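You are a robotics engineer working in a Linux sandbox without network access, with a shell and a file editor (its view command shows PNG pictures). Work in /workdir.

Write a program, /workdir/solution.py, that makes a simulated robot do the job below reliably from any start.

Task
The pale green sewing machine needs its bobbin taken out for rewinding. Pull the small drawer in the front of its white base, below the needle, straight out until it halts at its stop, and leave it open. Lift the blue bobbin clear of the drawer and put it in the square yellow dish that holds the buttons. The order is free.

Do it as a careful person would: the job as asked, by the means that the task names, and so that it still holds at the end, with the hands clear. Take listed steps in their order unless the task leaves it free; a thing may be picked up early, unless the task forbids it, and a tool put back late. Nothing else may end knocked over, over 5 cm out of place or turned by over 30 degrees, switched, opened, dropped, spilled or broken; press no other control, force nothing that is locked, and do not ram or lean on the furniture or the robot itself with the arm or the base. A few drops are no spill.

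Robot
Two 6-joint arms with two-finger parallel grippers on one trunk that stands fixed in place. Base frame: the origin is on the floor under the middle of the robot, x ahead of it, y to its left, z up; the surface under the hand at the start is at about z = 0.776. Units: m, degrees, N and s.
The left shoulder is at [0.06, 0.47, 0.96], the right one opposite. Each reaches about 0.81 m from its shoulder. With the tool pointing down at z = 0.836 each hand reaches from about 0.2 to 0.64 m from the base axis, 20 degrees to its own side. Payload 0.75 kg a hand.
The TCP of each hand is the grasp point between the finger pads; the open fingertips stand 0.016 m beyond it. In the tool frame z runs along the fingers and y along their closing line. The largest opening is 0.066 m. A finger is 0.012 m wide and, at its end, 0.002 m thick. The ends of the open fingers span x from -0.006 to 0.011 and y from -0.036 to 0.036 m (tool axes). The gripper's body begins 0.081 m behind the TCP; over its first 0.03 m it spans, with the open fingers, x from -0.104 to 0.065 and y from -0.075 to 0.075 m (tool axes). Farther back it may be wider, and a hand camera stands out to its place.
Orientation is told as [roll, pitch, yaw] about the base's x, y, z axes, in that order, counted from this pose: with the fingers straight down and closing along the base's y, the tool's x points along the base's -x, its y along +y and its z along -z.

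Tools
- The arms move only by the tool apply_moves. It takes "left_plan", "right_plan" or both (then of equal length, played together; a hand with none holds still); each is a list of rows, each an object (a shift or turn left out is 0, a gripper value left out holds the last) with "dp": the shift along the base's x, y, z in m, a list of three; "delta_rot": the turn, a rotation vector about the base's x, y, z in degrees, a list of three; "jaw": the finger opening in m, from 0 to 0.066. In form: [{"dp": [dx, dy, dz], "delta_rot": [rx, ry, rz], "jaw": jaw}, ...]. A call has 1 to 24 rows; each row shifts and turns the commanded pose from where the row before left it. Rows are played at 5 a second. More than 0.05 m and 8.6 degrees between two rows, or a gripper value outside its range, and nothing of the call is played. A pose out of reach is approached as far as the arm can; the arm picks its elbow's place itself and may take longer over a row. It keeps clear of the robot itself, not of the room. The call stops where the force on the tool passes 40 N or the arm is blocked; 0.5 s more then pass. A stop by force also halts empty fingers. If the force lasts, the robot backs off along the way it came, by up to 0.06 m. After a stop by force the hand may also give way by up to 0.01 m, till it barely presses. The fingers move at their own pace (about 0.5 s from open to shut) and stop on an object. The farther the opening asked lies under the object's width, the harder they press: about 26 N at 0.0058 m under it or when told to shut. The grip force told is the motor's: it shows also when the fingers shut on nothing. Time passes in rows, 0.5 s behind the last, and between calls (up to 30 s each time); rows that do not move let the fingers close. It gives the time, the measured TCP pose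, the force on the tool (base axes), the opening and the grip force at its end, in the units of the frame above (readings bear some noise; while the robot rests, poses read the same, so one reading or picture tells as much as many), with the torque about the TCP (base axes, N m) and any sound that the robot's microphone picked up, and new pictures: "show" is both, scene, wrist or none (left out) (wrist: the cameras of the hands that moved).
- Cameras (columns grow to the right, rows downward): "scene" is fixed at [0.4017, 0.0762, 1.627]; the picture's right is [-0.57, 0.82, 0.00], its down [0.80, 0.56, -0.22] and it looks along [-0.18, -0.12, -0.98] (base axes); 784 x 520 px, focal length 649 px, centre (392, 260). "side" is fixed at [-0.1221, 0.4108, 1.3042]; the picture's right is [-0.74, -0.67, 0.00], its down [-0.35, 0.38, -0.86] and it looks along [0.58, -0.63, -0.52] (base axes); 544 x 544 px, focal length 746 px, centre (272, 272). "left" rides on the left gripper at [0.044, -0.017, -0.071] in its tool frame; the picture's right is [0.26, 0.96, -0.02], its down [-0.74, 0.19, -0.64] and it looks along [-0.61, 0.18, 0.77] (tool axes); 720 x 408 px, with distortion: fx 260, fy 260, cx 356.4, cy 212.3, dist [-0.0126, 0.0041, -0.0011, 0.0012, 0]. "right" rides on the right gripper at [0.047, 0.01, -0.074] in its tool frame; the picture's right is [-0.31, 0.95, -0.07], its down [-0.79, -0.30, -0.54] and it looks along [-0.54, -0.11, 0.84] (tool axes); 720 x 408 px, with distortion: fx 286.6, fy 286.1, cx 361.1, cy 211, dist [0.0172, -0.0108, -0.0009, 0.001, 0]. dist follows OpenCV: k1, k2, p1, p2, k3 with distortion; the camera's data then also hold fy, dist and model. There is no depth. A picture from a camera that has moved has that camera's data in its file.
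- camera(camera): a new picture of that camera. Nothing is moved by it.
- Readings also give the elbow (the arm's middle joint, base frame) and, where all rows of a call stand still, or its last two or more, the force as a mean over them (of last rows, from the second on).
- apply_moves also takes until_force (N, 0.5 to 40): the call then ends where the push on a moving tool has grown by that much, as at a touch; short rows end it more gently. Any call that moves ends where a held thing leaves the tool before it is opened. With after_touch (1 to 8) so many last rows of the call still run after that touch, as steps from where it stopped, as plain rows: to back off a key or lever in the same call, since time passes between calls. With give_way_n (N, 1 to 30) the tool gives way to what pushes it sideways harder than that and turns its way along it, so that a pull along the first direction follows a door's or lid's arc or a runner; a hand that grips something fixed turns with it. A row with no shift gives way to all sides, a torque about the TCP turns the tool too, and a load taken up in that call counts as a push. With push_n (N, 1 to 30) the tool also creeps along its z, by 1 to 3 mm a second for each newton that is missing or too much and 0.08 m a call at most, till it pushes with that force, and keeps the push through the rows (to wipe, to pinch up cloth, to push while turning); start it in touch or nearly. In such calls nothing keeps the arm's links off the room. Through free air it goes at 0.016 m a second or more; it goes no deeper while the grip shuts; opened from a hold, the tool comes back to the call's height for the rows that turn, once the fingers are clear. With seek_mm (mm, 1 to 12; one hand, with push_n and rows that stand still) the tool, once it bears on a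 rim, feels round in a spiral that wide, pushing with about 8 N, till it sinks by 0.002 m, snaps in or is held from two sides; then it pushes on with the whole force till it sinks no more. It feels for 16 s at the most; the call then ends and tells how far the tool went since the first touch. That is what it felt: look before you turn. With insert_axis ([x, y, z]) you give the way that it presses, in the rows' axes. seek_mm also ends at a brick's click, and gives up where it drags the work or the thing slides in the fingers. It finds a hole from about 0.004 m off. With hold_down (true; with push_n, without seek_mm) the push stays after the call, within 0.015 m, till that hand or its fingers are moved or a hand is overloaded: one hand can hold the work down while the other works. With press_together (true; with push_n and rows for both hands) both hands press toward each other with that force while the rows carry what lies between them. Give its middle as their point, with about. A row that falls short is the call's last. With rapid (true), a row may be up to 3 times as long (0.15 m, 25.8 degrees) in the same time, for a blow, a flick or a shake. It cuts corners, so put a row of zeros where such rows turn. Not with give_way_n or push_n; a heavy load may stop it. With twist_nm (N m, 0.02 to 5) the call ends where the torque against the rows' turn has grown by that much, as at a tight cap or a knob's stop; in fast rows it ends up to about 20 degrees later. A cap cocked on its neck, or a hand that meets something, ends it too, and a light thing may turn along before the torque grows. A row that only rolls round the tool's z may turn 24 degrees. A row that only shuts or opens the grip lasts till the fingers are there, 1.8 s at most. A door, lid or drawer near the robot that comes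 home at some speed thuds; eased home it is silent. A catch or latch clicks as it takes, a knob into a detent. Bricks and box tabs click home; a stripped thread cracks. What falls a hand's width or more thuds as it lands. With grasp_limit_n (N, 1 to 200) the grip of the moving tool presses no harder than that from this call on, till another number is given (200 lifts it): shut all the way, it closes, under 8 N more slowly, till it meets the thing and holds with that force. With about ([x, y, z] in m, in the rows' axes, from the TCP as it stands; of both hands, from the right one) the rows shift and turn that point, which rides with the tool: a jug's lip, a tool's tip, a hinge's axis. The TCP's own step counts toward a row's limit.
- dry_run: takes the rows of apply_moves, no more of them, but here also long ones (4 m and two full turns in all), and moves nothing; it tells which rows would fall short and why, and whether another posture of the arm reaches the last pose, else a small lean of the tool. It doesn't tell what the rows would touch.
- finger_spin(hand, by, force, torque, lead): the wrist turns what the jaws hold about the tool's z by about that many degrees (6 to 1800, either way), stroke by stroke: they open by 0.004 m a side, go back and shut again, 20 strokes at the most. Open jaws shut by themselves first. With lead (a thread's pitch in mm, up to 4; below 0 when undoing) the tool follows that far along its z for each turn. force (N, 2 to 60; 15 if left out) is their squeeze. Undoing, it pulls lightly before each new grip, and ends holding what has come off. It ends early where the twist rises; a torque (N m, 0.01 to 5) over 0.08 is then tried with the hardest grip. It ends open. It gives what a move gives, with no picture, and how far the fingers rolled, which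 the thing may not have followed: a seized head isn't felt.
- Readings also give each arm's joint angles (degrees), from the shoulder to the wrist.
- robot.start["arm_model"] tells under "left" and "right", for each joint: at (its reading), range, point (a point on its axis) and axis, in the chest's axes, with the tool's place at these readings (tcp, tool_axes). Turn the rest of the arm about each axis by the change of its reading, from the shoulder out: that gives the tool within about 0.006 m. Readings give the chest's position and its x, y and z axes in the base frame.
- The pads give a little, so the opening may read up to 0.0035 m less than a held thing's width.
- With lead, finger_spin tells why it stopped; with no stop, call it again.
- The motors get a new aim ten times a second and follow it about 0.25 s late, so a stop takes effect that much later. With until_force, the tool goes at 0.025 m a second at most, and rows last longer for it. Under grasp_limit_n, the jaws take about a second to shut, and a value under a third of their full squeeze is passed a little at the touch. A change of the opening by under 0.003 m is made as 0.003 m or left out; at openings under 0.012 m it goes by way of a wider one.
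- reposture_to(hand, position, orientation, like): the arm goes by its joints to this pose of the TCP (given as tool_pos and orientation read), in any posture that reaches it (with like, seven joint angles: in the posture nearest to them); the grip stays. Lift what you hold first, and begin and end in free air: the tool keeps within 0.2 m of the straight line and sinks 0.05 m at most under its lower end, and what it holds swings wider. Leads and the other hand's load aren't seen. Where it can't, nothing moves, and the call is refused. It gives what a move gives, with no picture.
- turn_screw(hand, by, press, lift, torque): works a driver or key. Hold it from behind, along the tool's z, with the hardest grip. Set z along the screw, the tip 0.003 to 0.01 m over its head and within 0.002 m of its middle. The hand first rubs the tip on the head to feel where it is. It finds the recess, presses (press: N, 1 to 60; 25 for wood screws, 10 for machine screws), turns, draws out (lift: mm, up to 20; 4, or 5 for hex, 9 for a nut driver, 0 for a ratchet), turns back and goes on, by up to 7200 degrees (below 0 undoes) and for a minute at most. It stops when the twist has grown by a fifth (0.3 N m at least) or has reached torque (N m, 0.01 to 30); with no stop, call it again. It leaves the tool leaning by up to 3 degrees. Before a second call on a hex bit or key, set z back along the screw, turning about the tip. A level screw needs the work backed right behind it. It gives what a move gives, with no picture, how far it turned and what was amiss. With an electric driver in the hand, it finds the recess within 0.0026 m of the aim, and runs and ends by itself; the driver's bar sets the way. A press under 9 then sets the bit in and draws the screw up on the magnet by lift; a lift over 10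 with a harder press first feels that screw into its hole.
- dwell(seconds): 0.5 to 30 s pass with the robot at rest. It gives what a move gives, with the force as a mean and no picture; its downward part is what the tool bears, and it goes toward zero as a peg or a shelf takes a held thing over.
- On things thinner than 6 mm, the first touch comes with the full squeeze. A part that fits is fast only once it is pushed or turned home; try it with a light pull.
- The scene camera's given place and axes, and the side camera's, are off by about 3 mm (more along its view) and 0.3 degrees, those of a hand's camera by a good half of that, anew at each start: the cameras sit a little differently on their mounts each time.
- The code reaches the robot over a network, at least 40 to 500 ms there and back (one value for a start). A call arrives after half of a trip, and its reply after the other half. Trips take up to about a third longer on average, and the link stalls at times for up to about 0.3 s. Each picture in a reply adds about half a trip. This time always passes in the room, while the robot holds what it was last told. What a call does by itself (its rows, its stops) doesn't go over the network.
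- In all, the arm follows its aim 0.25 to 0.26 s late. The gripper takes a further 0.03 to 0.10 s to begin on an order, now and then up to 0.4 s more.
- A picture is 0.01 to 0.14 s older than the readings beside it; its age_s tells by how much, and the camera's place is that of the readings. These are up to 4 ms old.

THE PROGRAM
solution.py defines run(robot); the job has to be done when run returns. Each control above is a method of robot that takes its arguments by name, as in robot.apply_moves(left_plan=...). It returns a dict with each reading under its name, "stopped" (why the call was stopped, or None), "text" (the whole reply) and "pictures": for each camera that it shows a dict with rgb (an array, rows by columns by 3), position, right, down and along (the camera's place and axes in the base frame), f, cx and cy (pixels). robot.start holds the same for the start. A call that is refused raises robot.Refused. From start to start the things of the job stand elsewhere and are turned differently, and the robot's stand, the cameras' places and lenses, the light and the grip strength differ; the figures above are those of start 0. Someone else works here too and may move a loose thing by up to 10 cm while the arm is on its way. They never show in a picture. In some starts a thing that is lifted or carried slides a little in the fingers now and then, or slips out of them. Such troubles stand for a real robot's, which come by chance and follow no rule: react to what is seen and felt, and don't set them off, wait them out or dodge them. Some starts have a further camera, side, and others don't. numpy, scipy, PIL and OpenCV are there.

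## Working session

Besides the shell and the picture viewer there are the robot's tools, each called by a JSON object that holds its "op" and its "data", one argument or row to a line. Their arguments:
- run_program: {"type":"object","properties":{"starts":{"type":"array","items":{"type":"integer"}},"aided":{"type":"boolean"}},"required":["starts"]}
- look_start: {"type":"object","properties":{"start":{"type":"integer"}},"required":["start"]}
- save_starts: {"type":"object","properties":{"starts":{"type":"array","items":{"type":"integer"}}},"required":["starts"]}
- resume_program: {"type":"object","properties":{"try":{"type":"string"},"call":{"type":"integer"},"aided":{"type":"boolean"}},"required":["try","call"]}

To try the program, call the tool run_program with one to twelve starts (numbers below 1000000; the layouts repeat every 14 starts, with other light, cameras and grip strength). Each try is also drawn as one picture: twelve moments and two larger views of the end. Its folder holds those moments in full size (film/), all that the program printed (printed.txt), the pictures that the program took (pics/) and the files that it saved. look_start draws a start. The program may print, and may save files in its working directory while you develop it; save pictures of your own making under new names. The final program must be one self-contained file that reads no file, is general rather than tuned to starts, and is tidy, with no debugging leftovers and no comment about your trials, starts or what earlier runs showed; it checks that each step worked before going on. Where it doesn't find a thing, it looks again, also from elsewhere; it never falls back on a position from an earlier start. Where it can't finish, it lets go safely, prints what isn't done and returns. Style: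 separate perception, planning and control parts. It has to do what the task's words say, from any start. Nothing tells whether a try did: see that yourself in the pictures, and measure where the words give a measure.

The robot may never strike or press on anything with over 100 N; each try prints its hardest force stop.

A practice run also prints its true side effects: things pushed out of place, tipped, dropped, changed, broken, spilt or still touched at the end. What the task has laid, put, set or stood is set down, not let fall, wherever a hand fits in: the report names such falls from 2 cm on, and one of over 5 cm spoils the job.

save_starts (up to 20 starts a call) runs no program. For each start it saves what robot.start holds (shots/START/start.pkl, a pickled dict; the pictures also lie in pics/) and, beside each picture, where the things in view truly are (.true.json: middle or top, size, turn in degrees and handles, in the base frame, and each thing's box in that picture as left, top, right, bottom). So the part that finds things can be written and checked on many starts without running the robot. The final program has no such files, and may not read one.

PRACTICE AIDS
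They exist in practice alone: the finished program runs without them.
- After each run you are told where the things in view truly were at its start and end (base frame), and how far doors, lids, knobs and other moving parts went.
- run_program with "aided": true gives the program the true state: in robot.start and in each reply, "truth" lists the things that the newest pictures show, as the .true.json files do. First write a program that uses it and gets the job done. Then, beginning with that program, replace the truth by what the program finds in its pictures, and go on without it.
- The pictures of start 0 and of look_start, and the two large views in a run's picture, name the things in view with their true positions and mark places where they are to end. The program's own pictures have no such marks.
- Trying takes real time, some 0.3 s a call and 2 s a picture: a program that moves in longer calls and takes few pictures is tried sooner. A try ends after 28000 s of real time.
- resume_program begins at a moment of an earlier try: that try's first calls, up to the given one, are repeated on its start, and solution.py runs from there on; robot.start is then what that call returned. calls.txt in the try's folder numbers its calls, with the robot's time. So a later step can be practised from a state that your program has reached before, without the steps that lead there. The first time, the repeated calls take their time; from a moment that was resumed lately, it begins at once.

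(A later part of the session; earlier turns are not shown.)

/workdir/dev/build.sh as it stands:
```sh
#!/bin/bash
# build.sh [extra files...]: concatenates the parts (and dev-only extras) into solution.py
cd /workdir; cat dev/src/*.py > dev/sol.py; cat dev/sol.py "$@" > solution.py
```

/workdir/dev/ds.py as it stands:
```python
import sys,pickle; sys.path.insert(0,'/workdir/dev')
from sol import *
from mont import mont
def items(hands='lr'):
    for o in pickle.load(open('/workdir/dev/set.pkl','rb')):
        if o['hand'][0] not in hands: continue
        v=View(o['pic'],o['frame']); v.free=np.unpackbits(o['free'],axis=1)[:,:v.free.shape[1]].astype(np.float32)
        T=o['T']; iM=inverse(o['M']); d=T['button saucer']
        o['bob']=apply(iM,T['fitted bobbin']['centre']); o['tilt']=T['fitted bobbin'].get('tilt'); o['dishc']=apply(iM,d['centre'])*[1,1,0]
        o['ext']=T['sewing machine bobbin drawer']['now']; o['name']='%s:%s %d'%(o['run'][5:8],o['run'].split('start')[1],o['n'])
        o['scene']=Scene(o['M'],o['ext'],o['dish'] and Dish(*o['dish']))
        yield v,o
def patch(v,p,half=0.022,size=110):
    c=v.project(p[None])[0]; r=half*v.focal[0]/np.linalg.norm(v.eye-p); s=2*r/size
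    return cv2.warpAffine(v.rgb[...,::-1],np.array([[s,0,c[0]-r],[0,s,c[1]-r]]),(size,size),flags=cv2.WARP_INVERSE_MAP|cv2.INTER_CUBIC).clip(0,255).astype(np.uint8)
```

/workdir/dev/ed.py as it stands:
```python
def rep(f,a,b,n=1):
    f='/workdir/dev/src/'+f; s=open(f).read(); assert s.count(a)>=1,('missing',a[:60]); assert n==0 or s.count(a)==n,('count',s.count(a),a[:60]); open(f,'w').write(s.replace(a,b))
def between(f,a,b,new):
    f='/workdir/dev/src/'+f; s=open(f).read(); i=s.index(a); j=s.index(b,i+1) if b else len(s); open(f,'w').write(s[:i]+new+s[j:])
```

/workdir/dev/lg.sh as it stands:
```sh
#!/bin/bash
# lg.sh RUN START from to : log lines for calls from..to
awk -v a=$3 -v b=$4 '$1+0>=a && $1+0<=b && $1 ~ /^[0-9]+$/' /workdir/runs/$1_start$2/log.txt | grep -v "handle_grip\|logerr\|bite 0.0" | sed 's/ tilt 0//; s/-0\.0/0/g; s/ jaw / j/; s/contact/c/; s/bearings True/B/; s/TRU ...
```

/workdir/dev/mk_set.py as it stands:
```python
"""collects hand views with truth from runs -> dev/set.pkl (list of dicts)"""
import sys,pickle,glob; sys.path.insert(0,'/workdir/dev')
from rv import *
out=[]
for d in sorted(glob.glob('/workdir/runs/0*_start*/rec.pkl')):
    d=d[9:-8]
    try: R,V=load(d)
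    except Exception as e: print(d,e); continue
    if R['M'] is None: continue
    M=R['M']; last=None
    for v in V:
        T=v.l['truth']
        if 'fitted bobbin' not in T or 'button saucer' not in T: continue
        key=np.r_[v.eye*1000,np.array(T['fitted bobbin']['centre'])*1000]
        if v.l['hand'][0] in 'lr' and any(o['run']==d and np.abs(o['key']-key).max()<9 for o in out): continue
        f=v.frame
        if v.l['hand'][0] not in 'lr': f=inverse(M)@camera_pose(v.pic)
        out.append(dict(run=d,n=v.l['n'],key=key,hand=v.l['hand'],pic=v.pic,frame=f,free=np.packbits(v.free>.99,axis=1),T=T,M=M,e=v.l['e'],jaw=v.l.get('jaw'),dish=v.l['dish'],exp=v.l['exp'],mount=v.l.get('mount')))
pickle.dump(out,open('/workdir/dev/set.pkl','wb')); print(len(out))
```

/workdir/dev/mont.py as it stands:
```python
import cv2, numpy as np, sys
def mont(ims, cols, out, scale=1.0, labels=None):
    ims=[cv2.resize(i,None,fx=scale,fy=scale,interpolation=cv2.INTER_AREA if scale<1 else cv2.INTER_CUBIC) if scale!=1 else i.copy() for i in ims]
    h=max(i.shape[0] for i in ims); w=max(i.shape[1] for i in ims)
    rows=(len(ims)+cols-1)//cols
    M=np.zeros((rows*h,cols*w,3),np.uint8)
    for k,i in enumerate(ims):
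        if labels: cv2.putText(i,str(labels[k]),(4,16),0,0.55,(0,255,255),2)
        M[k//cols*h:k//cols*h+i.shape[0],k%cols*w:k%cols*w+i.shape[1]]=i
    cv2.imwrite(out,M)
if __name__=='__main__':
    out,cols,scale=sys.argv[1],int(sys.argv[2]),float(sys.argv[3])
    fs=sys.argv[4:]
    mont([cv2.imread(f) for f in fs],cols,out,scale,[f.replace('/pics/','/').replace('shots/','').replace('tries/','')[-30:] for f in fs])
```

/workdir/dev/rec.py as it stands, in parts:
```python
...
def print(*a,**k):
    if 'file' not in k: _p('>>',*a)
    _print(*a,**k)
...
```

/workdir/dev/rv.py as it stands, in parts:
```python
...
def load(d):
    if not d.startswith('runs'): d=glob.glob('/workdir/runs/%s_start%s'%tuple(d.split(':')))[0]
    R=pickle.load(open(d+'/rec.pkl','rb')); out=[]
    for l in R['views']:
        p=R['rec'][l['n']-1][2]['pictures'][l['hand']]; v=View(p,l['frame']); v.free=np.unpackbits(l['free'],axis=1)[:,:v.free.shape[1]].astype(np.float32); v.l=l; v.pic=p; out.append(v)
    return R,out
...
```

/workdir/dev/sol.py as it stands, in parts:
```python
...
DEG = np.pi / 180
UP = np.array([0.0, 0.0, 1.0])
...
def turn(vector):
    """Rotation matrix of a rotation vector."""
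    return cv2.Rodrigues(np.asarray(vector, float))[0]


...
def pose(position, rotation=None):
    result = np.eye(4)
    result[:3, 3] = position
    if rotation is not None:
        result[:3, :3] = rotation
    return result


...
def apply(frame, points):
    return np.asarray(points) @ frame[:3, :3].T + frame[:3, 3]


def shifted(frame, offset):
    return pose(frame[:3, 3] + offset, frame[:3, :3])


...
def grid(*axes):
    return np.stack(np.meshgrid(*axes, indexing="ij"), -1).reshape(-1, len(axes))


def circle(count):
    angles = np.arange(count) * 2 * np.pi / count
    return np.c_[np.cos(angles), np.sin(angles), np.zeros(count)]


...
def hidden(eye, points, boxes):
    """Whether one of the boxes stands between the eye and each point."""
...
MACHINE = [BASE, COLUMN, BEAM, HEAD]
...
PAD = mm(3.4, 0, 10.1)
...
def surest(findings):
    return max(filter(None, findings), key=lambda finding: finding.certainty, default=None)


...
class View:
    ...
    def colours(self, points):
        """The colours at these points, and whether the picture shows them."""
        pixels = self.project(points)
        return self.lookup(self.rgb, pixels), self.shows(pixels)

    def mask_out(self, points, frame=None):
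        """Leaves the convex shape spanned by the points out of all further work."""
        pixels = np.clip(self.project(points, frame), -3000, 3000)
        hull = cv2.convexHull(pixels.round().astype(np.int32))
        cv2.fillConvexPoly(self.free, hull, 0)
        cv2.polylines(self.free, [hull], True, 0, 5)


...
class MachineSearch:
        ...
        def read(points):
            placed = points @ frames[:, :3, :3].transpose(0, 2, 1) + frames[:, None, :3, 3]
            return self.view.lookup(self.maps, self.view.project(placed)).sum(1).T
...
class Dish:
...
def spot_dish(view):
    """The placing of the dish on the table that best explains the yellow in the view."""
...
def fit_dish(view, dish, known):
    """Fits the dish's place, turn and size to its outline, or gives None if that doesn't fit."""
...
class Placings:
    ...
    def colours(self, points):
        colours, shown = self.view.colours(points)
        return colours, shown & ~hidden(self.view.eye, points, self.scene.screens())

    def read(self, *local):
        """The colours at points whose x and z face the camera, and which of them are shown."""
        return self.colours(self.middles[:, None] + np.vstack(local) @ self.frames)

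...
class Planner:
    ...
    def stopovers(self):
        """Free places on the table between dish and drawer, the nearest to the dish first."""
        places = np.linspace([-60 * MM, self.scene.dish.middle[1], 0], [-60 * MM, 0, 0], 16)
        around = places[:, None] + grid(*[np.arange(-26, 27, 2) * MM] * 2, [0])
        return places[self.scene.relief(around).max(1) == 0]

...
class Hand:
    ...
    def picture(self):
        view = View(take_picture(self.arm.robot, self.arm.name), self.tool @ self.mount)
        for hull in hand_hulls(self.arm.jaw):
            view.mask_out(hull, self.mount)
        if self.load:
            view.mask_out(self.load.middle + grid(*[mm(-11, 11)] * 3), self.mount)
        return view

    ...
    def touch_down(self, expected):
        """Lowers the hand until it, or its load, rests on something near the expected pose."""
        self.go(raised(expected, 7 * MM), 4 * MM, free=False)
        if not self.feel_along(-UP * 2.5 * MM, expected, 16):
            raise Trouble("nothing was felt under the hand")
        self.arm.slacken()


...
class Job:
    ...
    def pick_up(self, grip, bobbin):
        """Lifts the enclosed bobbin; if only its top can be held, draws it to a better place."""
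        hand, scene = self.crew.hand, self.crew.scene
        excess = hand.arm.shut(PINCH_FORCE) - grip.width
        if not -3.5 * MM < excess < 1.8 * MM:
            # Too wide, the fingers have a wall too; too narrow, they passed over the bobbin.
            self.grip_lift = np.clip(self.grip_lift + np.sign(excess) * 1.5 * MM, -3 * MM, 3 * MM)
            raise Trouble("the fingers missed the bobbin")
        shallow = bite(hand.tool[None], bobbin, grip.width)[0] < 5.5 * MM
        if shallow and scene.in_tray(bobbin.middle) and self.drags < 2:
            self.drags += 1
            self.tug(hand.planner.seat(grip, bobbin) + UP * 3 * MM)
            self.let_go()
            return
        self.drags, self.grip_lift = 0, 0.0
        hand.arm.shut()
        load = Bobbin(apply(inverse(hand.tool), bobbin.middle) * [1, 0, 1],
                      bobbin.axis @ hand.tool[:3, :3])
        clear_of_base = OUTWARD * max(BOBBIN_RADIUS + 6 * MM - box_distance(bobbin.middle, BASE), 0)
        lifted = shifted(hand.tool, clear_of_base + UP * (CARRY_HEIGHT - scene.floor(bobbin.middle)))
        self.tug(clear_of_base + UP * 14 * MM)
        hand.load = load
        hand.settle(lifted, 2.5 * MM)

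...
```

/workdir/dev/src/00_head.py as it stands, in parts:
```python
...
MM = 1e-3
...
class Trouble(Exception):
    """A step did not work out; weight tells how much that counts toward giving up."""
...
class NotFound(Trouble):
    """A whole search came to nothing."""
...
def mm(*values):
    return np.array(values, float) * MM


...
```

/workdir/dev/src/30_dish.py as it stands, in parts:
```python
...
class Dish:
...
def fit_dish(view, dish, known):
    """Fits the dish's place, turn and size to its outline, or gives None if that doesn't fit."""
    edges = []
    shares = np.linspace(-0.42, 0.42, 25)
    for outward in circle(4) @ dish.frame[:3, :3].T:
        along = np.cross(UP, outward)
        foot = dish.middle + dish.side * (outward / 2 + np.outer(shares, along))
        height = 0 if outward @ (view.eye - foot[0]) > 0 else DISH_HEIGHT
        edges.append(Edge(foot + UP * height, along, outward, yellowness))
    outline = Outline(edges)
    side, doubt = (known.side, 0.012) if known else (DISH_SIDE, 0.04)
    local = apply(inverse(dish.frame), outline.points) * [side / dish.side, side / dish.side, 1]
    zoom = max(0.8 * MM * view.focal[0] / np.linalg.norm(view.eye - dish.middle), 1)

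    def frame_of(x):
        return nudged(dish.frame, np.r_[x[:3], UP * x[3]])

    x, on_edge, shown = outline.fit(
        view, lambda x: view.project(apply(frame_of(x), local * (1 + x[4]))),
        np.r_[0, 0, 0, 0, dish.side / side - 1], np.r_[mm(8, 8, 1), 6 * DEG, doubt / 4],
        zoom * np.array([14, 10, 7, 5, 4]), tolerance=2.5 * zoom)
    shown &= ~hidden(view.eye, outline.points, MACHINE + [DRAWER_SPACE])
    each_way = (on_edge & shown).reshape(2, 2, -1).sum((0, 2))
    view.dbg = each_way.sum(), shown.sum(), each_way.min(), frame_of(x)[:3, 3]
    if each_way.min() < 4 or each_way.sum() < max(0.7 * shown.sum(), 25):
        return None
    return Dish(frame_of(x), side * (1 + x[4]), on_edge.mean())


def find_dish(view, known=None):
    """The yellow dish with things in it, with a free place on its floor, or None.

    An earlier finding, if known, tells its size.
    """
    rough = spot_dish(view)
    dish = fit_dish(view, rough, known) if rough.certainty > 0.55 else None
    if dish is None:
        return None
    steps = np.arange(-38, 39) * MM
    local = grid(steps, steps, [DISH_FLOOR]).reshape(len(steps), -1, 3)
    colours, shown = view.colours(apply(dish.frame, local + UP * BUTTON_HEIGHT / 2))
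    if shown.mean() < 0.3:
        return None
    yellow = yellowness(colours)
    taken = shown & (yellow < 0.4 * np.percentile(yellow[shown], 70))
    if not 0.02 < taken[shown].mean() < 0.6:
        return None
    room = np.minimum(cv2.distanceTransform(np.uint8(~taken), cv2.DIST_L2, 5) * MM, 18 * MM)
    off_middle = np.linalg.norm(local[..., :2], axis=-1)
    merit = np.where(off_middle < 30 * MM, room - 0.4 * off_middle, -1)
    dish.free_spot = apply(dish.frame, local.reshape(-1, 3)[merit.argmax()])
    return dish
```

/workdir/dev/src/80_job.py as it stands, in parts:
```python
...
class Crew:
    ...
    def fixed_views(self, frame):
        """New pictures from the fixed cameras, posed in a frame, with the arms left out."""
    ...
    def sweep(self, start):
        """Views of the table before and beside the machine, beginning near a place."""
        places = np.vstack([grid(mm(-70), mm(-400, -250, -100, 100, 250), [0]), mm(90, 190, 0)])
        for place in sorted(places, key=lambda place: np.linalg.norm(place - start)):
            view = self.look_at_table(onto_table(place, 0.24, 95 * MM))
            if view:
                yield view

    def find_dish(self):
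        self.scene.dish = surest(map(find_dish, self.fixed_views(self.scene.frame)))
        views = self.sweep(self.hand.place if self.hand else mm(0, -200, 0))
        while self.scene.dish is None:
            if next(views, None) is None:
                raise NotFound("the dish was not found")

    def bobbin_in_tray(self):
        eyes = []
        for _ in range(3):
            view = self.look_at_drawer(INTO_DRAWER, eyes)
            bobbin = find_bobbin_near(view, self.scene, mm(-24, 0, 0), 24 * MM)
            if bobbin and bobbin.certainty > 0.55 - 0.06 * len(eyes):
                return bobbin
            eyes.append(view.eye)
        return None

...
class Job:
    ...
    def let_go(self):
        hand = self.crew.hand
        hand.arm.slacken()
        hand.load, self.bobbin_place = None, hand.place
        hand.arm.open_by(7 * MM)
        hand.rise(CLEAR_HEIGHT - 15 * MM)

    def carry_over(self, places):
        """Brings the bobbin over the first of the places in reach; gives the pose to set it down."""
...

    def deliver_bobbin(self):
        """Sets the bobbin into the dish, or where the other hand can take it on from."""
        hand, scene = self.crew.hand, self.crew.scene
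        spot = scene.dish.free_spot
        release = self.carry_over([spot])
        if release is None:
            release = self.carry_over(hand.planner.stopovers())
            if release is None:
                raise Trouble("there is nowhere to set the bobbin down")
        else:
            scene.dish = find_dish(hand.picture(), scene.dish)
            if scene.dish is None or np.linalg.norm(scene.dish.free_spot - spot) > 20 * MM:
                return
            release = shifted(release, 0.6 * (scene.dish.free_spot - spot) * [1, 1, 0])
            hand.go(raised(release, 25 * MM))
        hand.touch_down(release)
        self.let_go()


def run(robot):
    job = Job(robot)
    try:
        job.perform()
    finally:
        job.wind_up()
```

View /workdir/dev/a.png

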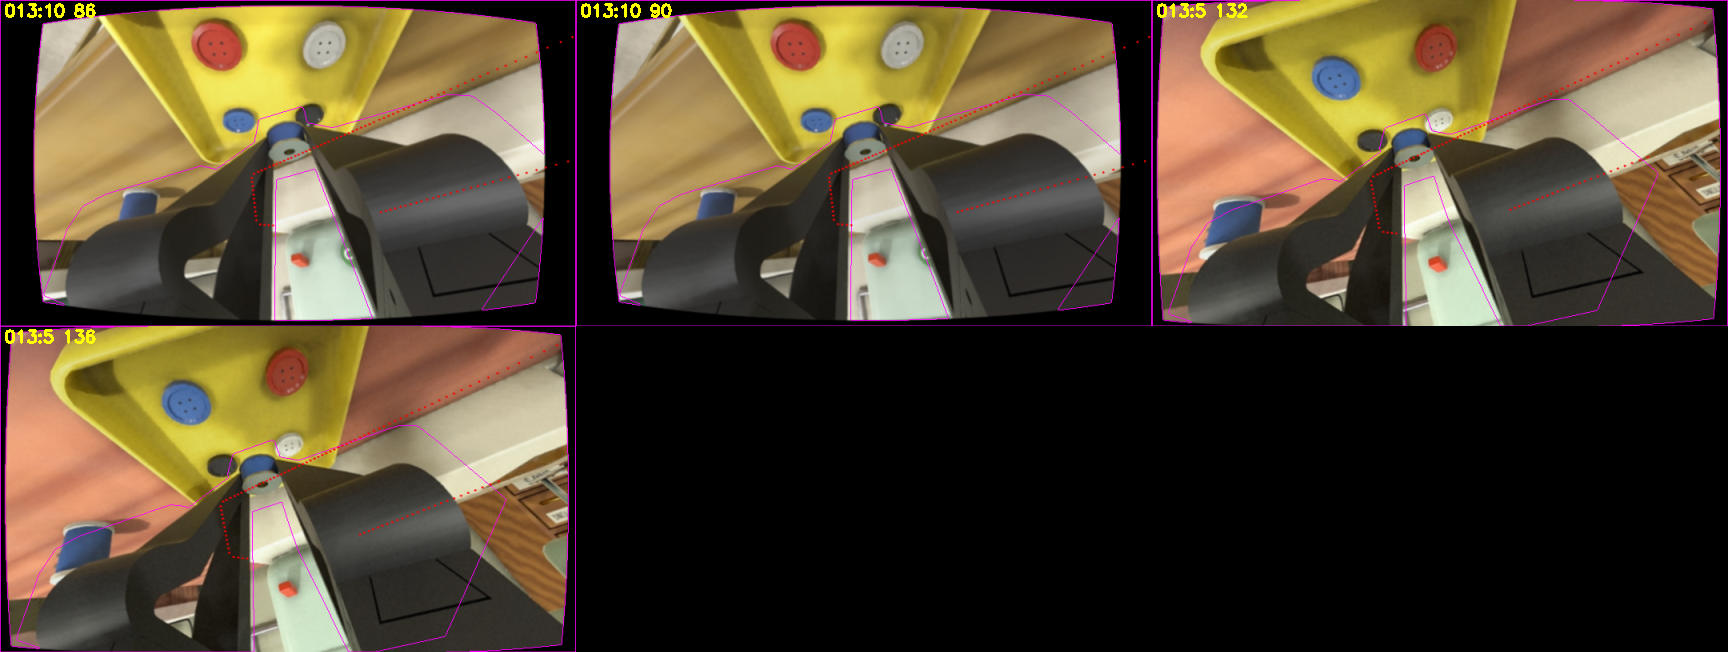

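```bash
cd /workdir && cat > dev/tmp.py <<'EOF'
import sys; sys.path.insert(0,'dev')
from rv import *
for d,ns in(('013:10',(82,86)),('013:5',(132,136,140,144,148,152)),('013:0',None),('013:3',None),('013:7',None),('013:13',None)):
    R,V=load(d)
    for v in V:
        l=v.l
        if l['hand'][0] in 'lr' and (l['n'] in ns if ns else l['jaw']<.021):
            k=Dish(*l['dish']); r=spot_dish(v); f=fit_dish(v,r,k); 
            print(d,l['n'],'rough %.2f'%r.certainty,(r.middle*1e3).round(),'known',(k.middle*1e3).round(),f is not None,v.dbg[:3],(v.dbg[3]*1e3).round(), 'from known:',fit_dish(v,k,k) is not None,v.dbg[:3],(v.dbg[3]*1e3).round())
EOF
python dev/tmp.py | sed 's/np.int64//g'; dev/lg.sh 013 5 150 163 | grep -v urge
```

```text
013:10 82 rough 0.96 [ -96. -244.    0.] known [ -99. -241.   -0.] False ((41), (41), (1)) [-100. -239.    3.] from known: False ((41), (41), (1)) [-100. -239.    3.]
013:10 86 rough 0.95 [ -92. -244.    0.] known [ -98. -241.   -0.] False ((42), (42), (1)) [ -98. -240.    4.] from known: False ((42), (42), (1)) [-101. -239.    3.]
013:5 132 rough 0.97 [ -80. -260.    0.] known [ -81. -263.    0.] False ((39), (40), (0)) [ -84. -260.    5.] from known: True ((44), (44), (4)) [ -79. -260.    5.]
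013:5 136 rough 0.99 [ -80. -260.    0.] known [ -82. -262.    0.] False ((39), (40), (0)) [ -86. -259.    6.] from known: False ((42), (42), (3)) [ -80. -260.    6.]
013:5 140 rough 0.97 [ -80. -260.    0.] known [ -82. -262.    0.] False ((39), (40), (0)) [ -86. -259.    6.] from known: True ((44), (44), (6)) [ -80. -260.    6.]
013:5 144 rough 0.97 [ -80. -260.    0.] known [ -82. -262.    0.] False ((39), (40), (0)) [ -86. -259.    6.] from known: True ((45), (45), (5)) [ -80. -260.    6.]
013:5 148 rough 0.95 [ -96. -256.    0.] known [ -82. -262.    0.] False ((37), (40), (0)) [-102. -256.    6.] from known: True ((43), (43), (7)) [ -80. -261.    6.]
013:5 152 rough 1.03 [ -80. -260.    0.] known [ -82. -262.    0.] True ((45), (45), (5)) [ -80. -260.    6.] from known: True ((45), (45), (5)) [ -80. -260.    6.]
013:0 79 rough 0.92 [ -84. -184.    0.] known [ -84. -179.    0.] True ((41), (41), (20)) [ -81. -180.    1.] from known: True ((41), (41), (20)) [ -81. -180.    1.]
013:3 80 rough 0.70 [ -72. -100.    0.] known [-67. -98.  -0.] True ((30), (30), (7)) [-71. -99.  -1.] from known: True ((30), (30), (7)) [-71. -99.  -1.]
013:7 85 rough 0.98 [ -88. -252.    0.] known [ -82. -261.   -1.] True ((38), (38), (19)) [ -88. -250.   -1.] from known: True ((38), (38), (19)) [ -88. -250.   -1.]
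013:13 79 rough 0.93 [ -96. -168.    0.] known [ -97. -170.    0.] True ((44), (44), (20)) [ -96. -170.    2.] from known: True ((44), (44), (20)) [ -96. -170.    2.]
150 dish None T (-82.3 -262.1 11.0)
150 dish ('(-81.9 -261.8 0.2)', '(-81.9 -261.8 3.7)', 'c0.62') T (-82.3 -262.1 11.0)
150 == deliver_bobbin
151 go r (-82.3 -262.0 48.7) h-5 p30 r4 miss (1.2 1.9 1.7) j18.6 
152 picture T (-85.4 -261.4 45.0) tilt 4
152 dish ('(-80.0 -260.3 6.0)', '(-80.0 -260.3 9.5)', 'c0.45') T (-82.3 -262.1 11.0)
153 go r (-81.2 -261.1 37.3) h-5 p30 r4 miss (-0.4 0.6 -0.1) j18.6 
154 go r (-81.2 -261.1 19.3) h-5 p30 r4 miss (-0.6 0.0 0.2) j18.6 c
158 creep (-80.5 -259.1 16.3)
159 creep (-80.7 -258.7 16.3)
160 open_by (0.007,) -> 25.6 0.1 (-80.9 -259.2 16.1)
161 go r (-80.9 -259.2 58.6) h-5 p31 r5 miss (-0.4 0.5 1.1) j25.6 c
161 == fetch_bobbin
163 go r (-103.7 -272.2 65.4) h45 p-10 r0 miss (0.1 0.2 1.0) j65.6 
```

```bash
cd /workdir && cat > dev/tmp.py <<'EOF'
import sys; sys.path.insert(0,'dev')
from ed import *
rep('30_dish.py','''    each_way = (on_edge & shown).reshape(2, 2, -1).sum((0, 2))
    view.dbg = each_way.sum(), shown.sum(), each_way.min(), frame_of(x)[:3, 3]
    if each_way.min() < 4 or each_way.sum() < max(0.7 * shown.sum(), 25):
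''','''    each_way = (on_edge & shown).reshape(2, 2, -1).sum((0, 2))
    if each_way.sum() < max(0.7 * shown.sum(), 25 if each_way.min() >= 4 else 36):
''')
rep('30_dish.py','''    An earlier finding, if known, tells its size.
''','''    An earlier finding, if known, tells its size and where it may still be.
''')
rep('30_dish.py','''    dish = fit_dish(view, rough, known) if rough.certainty > 0.55 else None
    if dish is None:
''','''    dish = surest(fit_dish(view, guess, known) for guess in (known, rough) if guess)
    if dish is None or rough.certainty < 0.55:
''')
J='80_job.py'
between(J,'    def find_dish','    def bobbin_in_tray','''    def find_dish(self):
        """Looks for the dish from where the hand is, with the fixed cameras, and then all over."""
        scene, known = self.scene, self.scene.dish
        scene.dish = (self.hand and find_dish(self.hand.picture(), known)
                      or surest(find_dish(view, known) for view in self.fixed_views(scene.frame)))
        views = self.sweep(self.hand.place if self.hand else mm(0, -200, 0))
        while scene.dish is None:
            if next(views, None) is None:
                raise NotFound("the dish was not found")

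''')
between(J,'    def deliver_bobbin','\n\ndef run(','''    def deliver_bobbin(self):
        """Sets the bobbin into the dish, or where the other hand can take it on from."""
        hand, scene = self.crew.hand, self.crew.scene
        spot = scene.dish.free_spot
        release = self.carry_over([spot])
        if release is not None:
            self.crew.find_dish()
            if np.linalg.norm(scene.dish.free_spot - spot) > 20 * MM:
                return
            release = self.carry_over([0.4 * spot + 0.6 * scene.dish.free_spot, spot])
        if release is None:
            release = self.carry_over(hand.planner.stopovers())
        if release is None:
            raise Trouble("there is nowhere to set the bobbin down")
        hand.touch_down(release)
        self.let_go()
''')
EOF
python dev/tmp.py; dev/build.sh; cat dev/t_dish2.py; cd dev; time python t_dish2.py | tail -20; cd ..;  for s in 0 3 7 10 13; do echo $s; grep ">>\|!!\|shut\|bite\|descended" runs/013_start$s/log.txt | grep -v "bite 0.0\|44\.. " | cut -c1-100; done
```

```text
from ds import *
import sol
rows=[]
for v,o in items(sys.argv[1]):
    c=o['dishc']; t=o['T']['button saucer']; side=t['size'][0]; held=o['bob'][2]>.032 and o['jaw']
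    if held: v.mask_out(PAD+grid(*[mm(-11,11)]*3),o['mount'])
    F=pose(c,o['M'][:3,:3].T@turn(UP*t['yaw']*DEG))
    P=apply(F,grid(*[np.linspace(-.5,.5,12)*side]*2,[.012])); vis=(v.colours(P)[1]&~hidden(v.eye,P,MACHINE)).mean()
    r=spot_dish(v); v.dbg=(0,0,0,c+9); sd=sol.spot_dish; sol.spot_dish=lambda v:r; f=find_dish(v,Dish(F,side-.002) if o['jaw'] else None); sol.spot_dish=sd
    rows.append((vis,o['name'],r.certainty,np.linalg.norm(r.middle-c)*1e3,*v.dbg[:3],np.linalg.norm((v.dbg[3]-c)[:2])*1e3,f is not None,np.linalg.norm(f.free_spot-f.middle-UP*DISH_FLOOR)*1e3 if f else -1,np.linalg.norm(v.eye-c)*1e3,'HELD'*bool(held),v.dbg[3][2]*1e3,(f.side-side)*1e3 if f else 0))
rows.sort(key=lambda r:-r[0])
for r in rows:
    if (r[0]>.4 and not r[8]) or (r[8] and r[7]>9) or r[11]: print('vis %.2f %s rough c%.2f e%.0f fit %d/%d min %d e%.1f %s spot %.0f dist %.0f %s z%.0f side%+.0f'%r)
print(sum(r[0]>.4 for r in rows),sum(r[8] for r in rows),len(rows),'false rough',sorted([round(float(r[2]),2) for r in rows if r[3]>30])[-8:],'side',np.percentile([r[-1] for r in rows if r[8]],[0,10,50,90,100]).round(1))
0
 47   descended (-27.7 11.2 29.3) miss (0.9 -0.6 0.5)
 49   shut (7,) -> 20.4 4.6 (-24.2 14.0 29.9)
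 49 bite 1.2
 71   descended (-19.5 3.4 22.4) miss (-0.3 1.0 -0.0)
 73   shut (7,) -> 20.8 4.8 (-19.8 4.4 22.4)
 73 bite 9.8
 74   shut () -> 19.9 24.5 (-19.7 4.4 22.4)
 95 >> Setback: the drawer has slid back from its stop
126 >> Done: the drawer is open to its stop and the bobbin lies in the dish.
3
 47   descended (-17.8 9.2 28.8) miss (-0.3 -0.9 0.1)
 49   shut (7,) -> 19.3 6.3 (-17.4 12.9 29.6)
 49 bite 2.0
 72   descended (-24.1 2.2 21.8) miss (-0.7 1.3 -0.0)
 74   shut (7,) -> 19.3 4.8 (-25.1 3.4 21.2)
 74 bite 10.8
 75   shut () -> 18.5 32.9 (-24.3 3.7 21.5)
104 >> Done: the drawer is open to its stop and the bobbin lies in the dish.
7
 52   descended (-25.2 -11.9 31.3) miss (-0.5 1.9 0.4)
 54   shut (7,) -> 18.9 7.2 (-24.6 -12.7 31.3)
 54 bite 1.5
 76   descended (-23.5 1.8 25.3) miss (0.9 -1.1 -0.4)
 78   shut (7,) -> 19.6 6.2 (-22.3 0.5 25.0)
 78 bite 6.2
 79   shut () -> 18.9 28.3 (-22.3 0.5 25.0)
105 >> Done: the drawer is open to its stop and the bobbin lies in the dish.
10
 48   descended (-21.9 -7.9 28.2) miss (0.9 -0.2 0.3)
 50   shut (7,) -> 20.4 9.0 (-21.8 -8.4 27.5)
 50 bite 4.5
 74   descended (-19.4 -0.8 23.3) miss (-0.4 0.1 -0.7)
 76   shut (7,) -> 20.0 8.2 (-19.0 -1.1 23.1)
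 76 bite 9.7
 77   shut () -> 19.4 32.6 (-19.9 -1.1 23.0)
204 >> Not done: the bobbin is not in the dish.
13
 49   descended (-13.4 10.1 28.4) miss (-0.2 -0.5 0.2)
 51   shut (7,) -> 19.2 8.3 (-14.3 11.0 29.2)
 51 bite 1.8
 71   descended (-21.0 1.6 22.4) miss (-0.1 -0.4 0.2)
 73   shut (7,) -> 19.8 4.2 (-20.3 0.4 22.6)
 73 bite 9.7
 74   shut () -> 18.6 28.7 (-20.4 0.6 22.7)
 96 >> Done: the drawer is open to its stop and the bobbin lies in the dish.Traceback (most recent call last):
  File "/workdir/dev/t_dish2.py", line 4, in <module>
    for v,o in items(sys.argv[1]):
                     ~~~~~~~~^^^
IndexError: list index out of range

real	0m0.851s
user	0m0.611s
sys	0m0.071s
```

```bash
cd /workdir && sed -i 's/excess < 1.8 \* MM/excess < 2.2 * MM/' dev/src/80_job.py && dev/build.sh && python dev/mk_set.py && cat > dev/t_dish2.py <<'EOF'
from ds import *
import sol
from multiprocessing import Pool
cv2.setNumThreads(1)
IT=[x for x in items('lrs') if x[1]['name'][:3]>='010']
def one(i):
    v,o=IT[i]; rng=np.random.default_rng(i)
    c=o['dishc']; t=o['T']['button saucer']; side=t['size'][0]; held=o['bob'][2]>.032 and o['jaw']
    if held: v.mask_out(PAD+grid(*[mm(-11,11)]*3),o['mount'])
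    F=pose(c,o['M'][:3,:3].T@turn(UP*t['yaw']*DEG))
    P=apply(F,grid(*[np.linspace(-.5,.5,12)*side]*2,[.012])); vis=(v.colours(P)[1]&~hidden(v.eye,P,MACHINE)).mean()
    r=spot_dish(v); sd=sol.spot_dish; sol.spot_dish=lambda v:r; e=[]
    for d in(.005,.03,.06,.1):
        f=find_dish(v,Dish(shifted(F,d*circle(36)[rng.integers(36)]),side-.002)); e.append(np.linalg.norm((f.middle-c)[:2])*1e3 if f else -1)
    sol.spot_dish=sd
    return vis,o['name'],r.certainty,*e,'HELD'*bool(held),o['hand']
rows=sorted(Pool(2).map(one,range(len(IT))),key=lambda r:-r[0])
for r in rows:
    if ((r[0]>.6 or r[7]) and min(r[3:7])<0) or max(r[3:7])>15: print('vis %.2f %s rough c%.2f e %.0f %.0f %.0f %.0f %s %s'%r)
print(sum(r[0]>.4 for r in rows),sum(r[3]>=0 for r in rows),len(rows),sum(bool(r[7]) for r in rows))
EOF
cd dev; time python t_dish2.py | tail -30
```

```text
678
real	1m59.349s
user	0m4.777s
sys	0m36.271s
```

```bash
cd /workdir/dev; free -g | head -2; df -h /workdir | tail -1; du -sh ../runs; python - <<'EOF'
s=open('ds.py').read()
s=s.replace("def items(hands='lr'):","def items(hands='lr',first='000'):").replace("if o['hand'][0] not in hands: continue","if o['hand'][0] not in hands or o['run'][5:8]<first: continue")
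open('ds.py','w').write(s)
s=open('t_dish2.py').read()
s=s.replace("IT=[x for x in items('lrs') if x[1]['name'][:3]>='010']\ndef one(i):\n    v,o=IT[i];","def one(i,v,o):\n   ").replace("Pool(2).map(one,range(len(IT)))","[one(i,*x) for i,x in enumerate(items('lrs','011'))]")
open('t_dish2.py','w').write(s)
EOF
time python t_dish2.py | tail -30
```

```text
               total        used        free      shared  buff/cache   available
Mem:               3           0           3           0           0           3
/dev/vda        252G  4.2G   77G   6% /
1.8G	../runs
vis 0.73 011:5 141 rough c1.12 e 24 24 24 24 HELD right
vis 0.50 011:7 331 rough c1.32 e 22 24 24 24  right
159 166 447 15
real	3m25.177s
user	3m18.824s
sys	0m0.817s
```

```bash
cd /workdir && dev/build.sh dev/rec.py && cat > dev/sum.sh <<'EOF'
#!/bin/bash
# sum.sh RUN : one line of steps per start, plus anything odd
for d in /workdir/runs/$1_start*; do echo "${d##*start}: $(grep '==' $d/log.txt | awk '{printf "%s%s ", substr($3,1,4), $1}') $(grep cpu $d/log.txt | awk '{print "cpu",$3}')"; grep '>>\|!!\|logerr' $d/log.txt | grep -v "Done:" | cut -c1-170 | head -${2:-8}; done
EOF
chmod +x dev/sum.sh
```

```text
(no output)
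```

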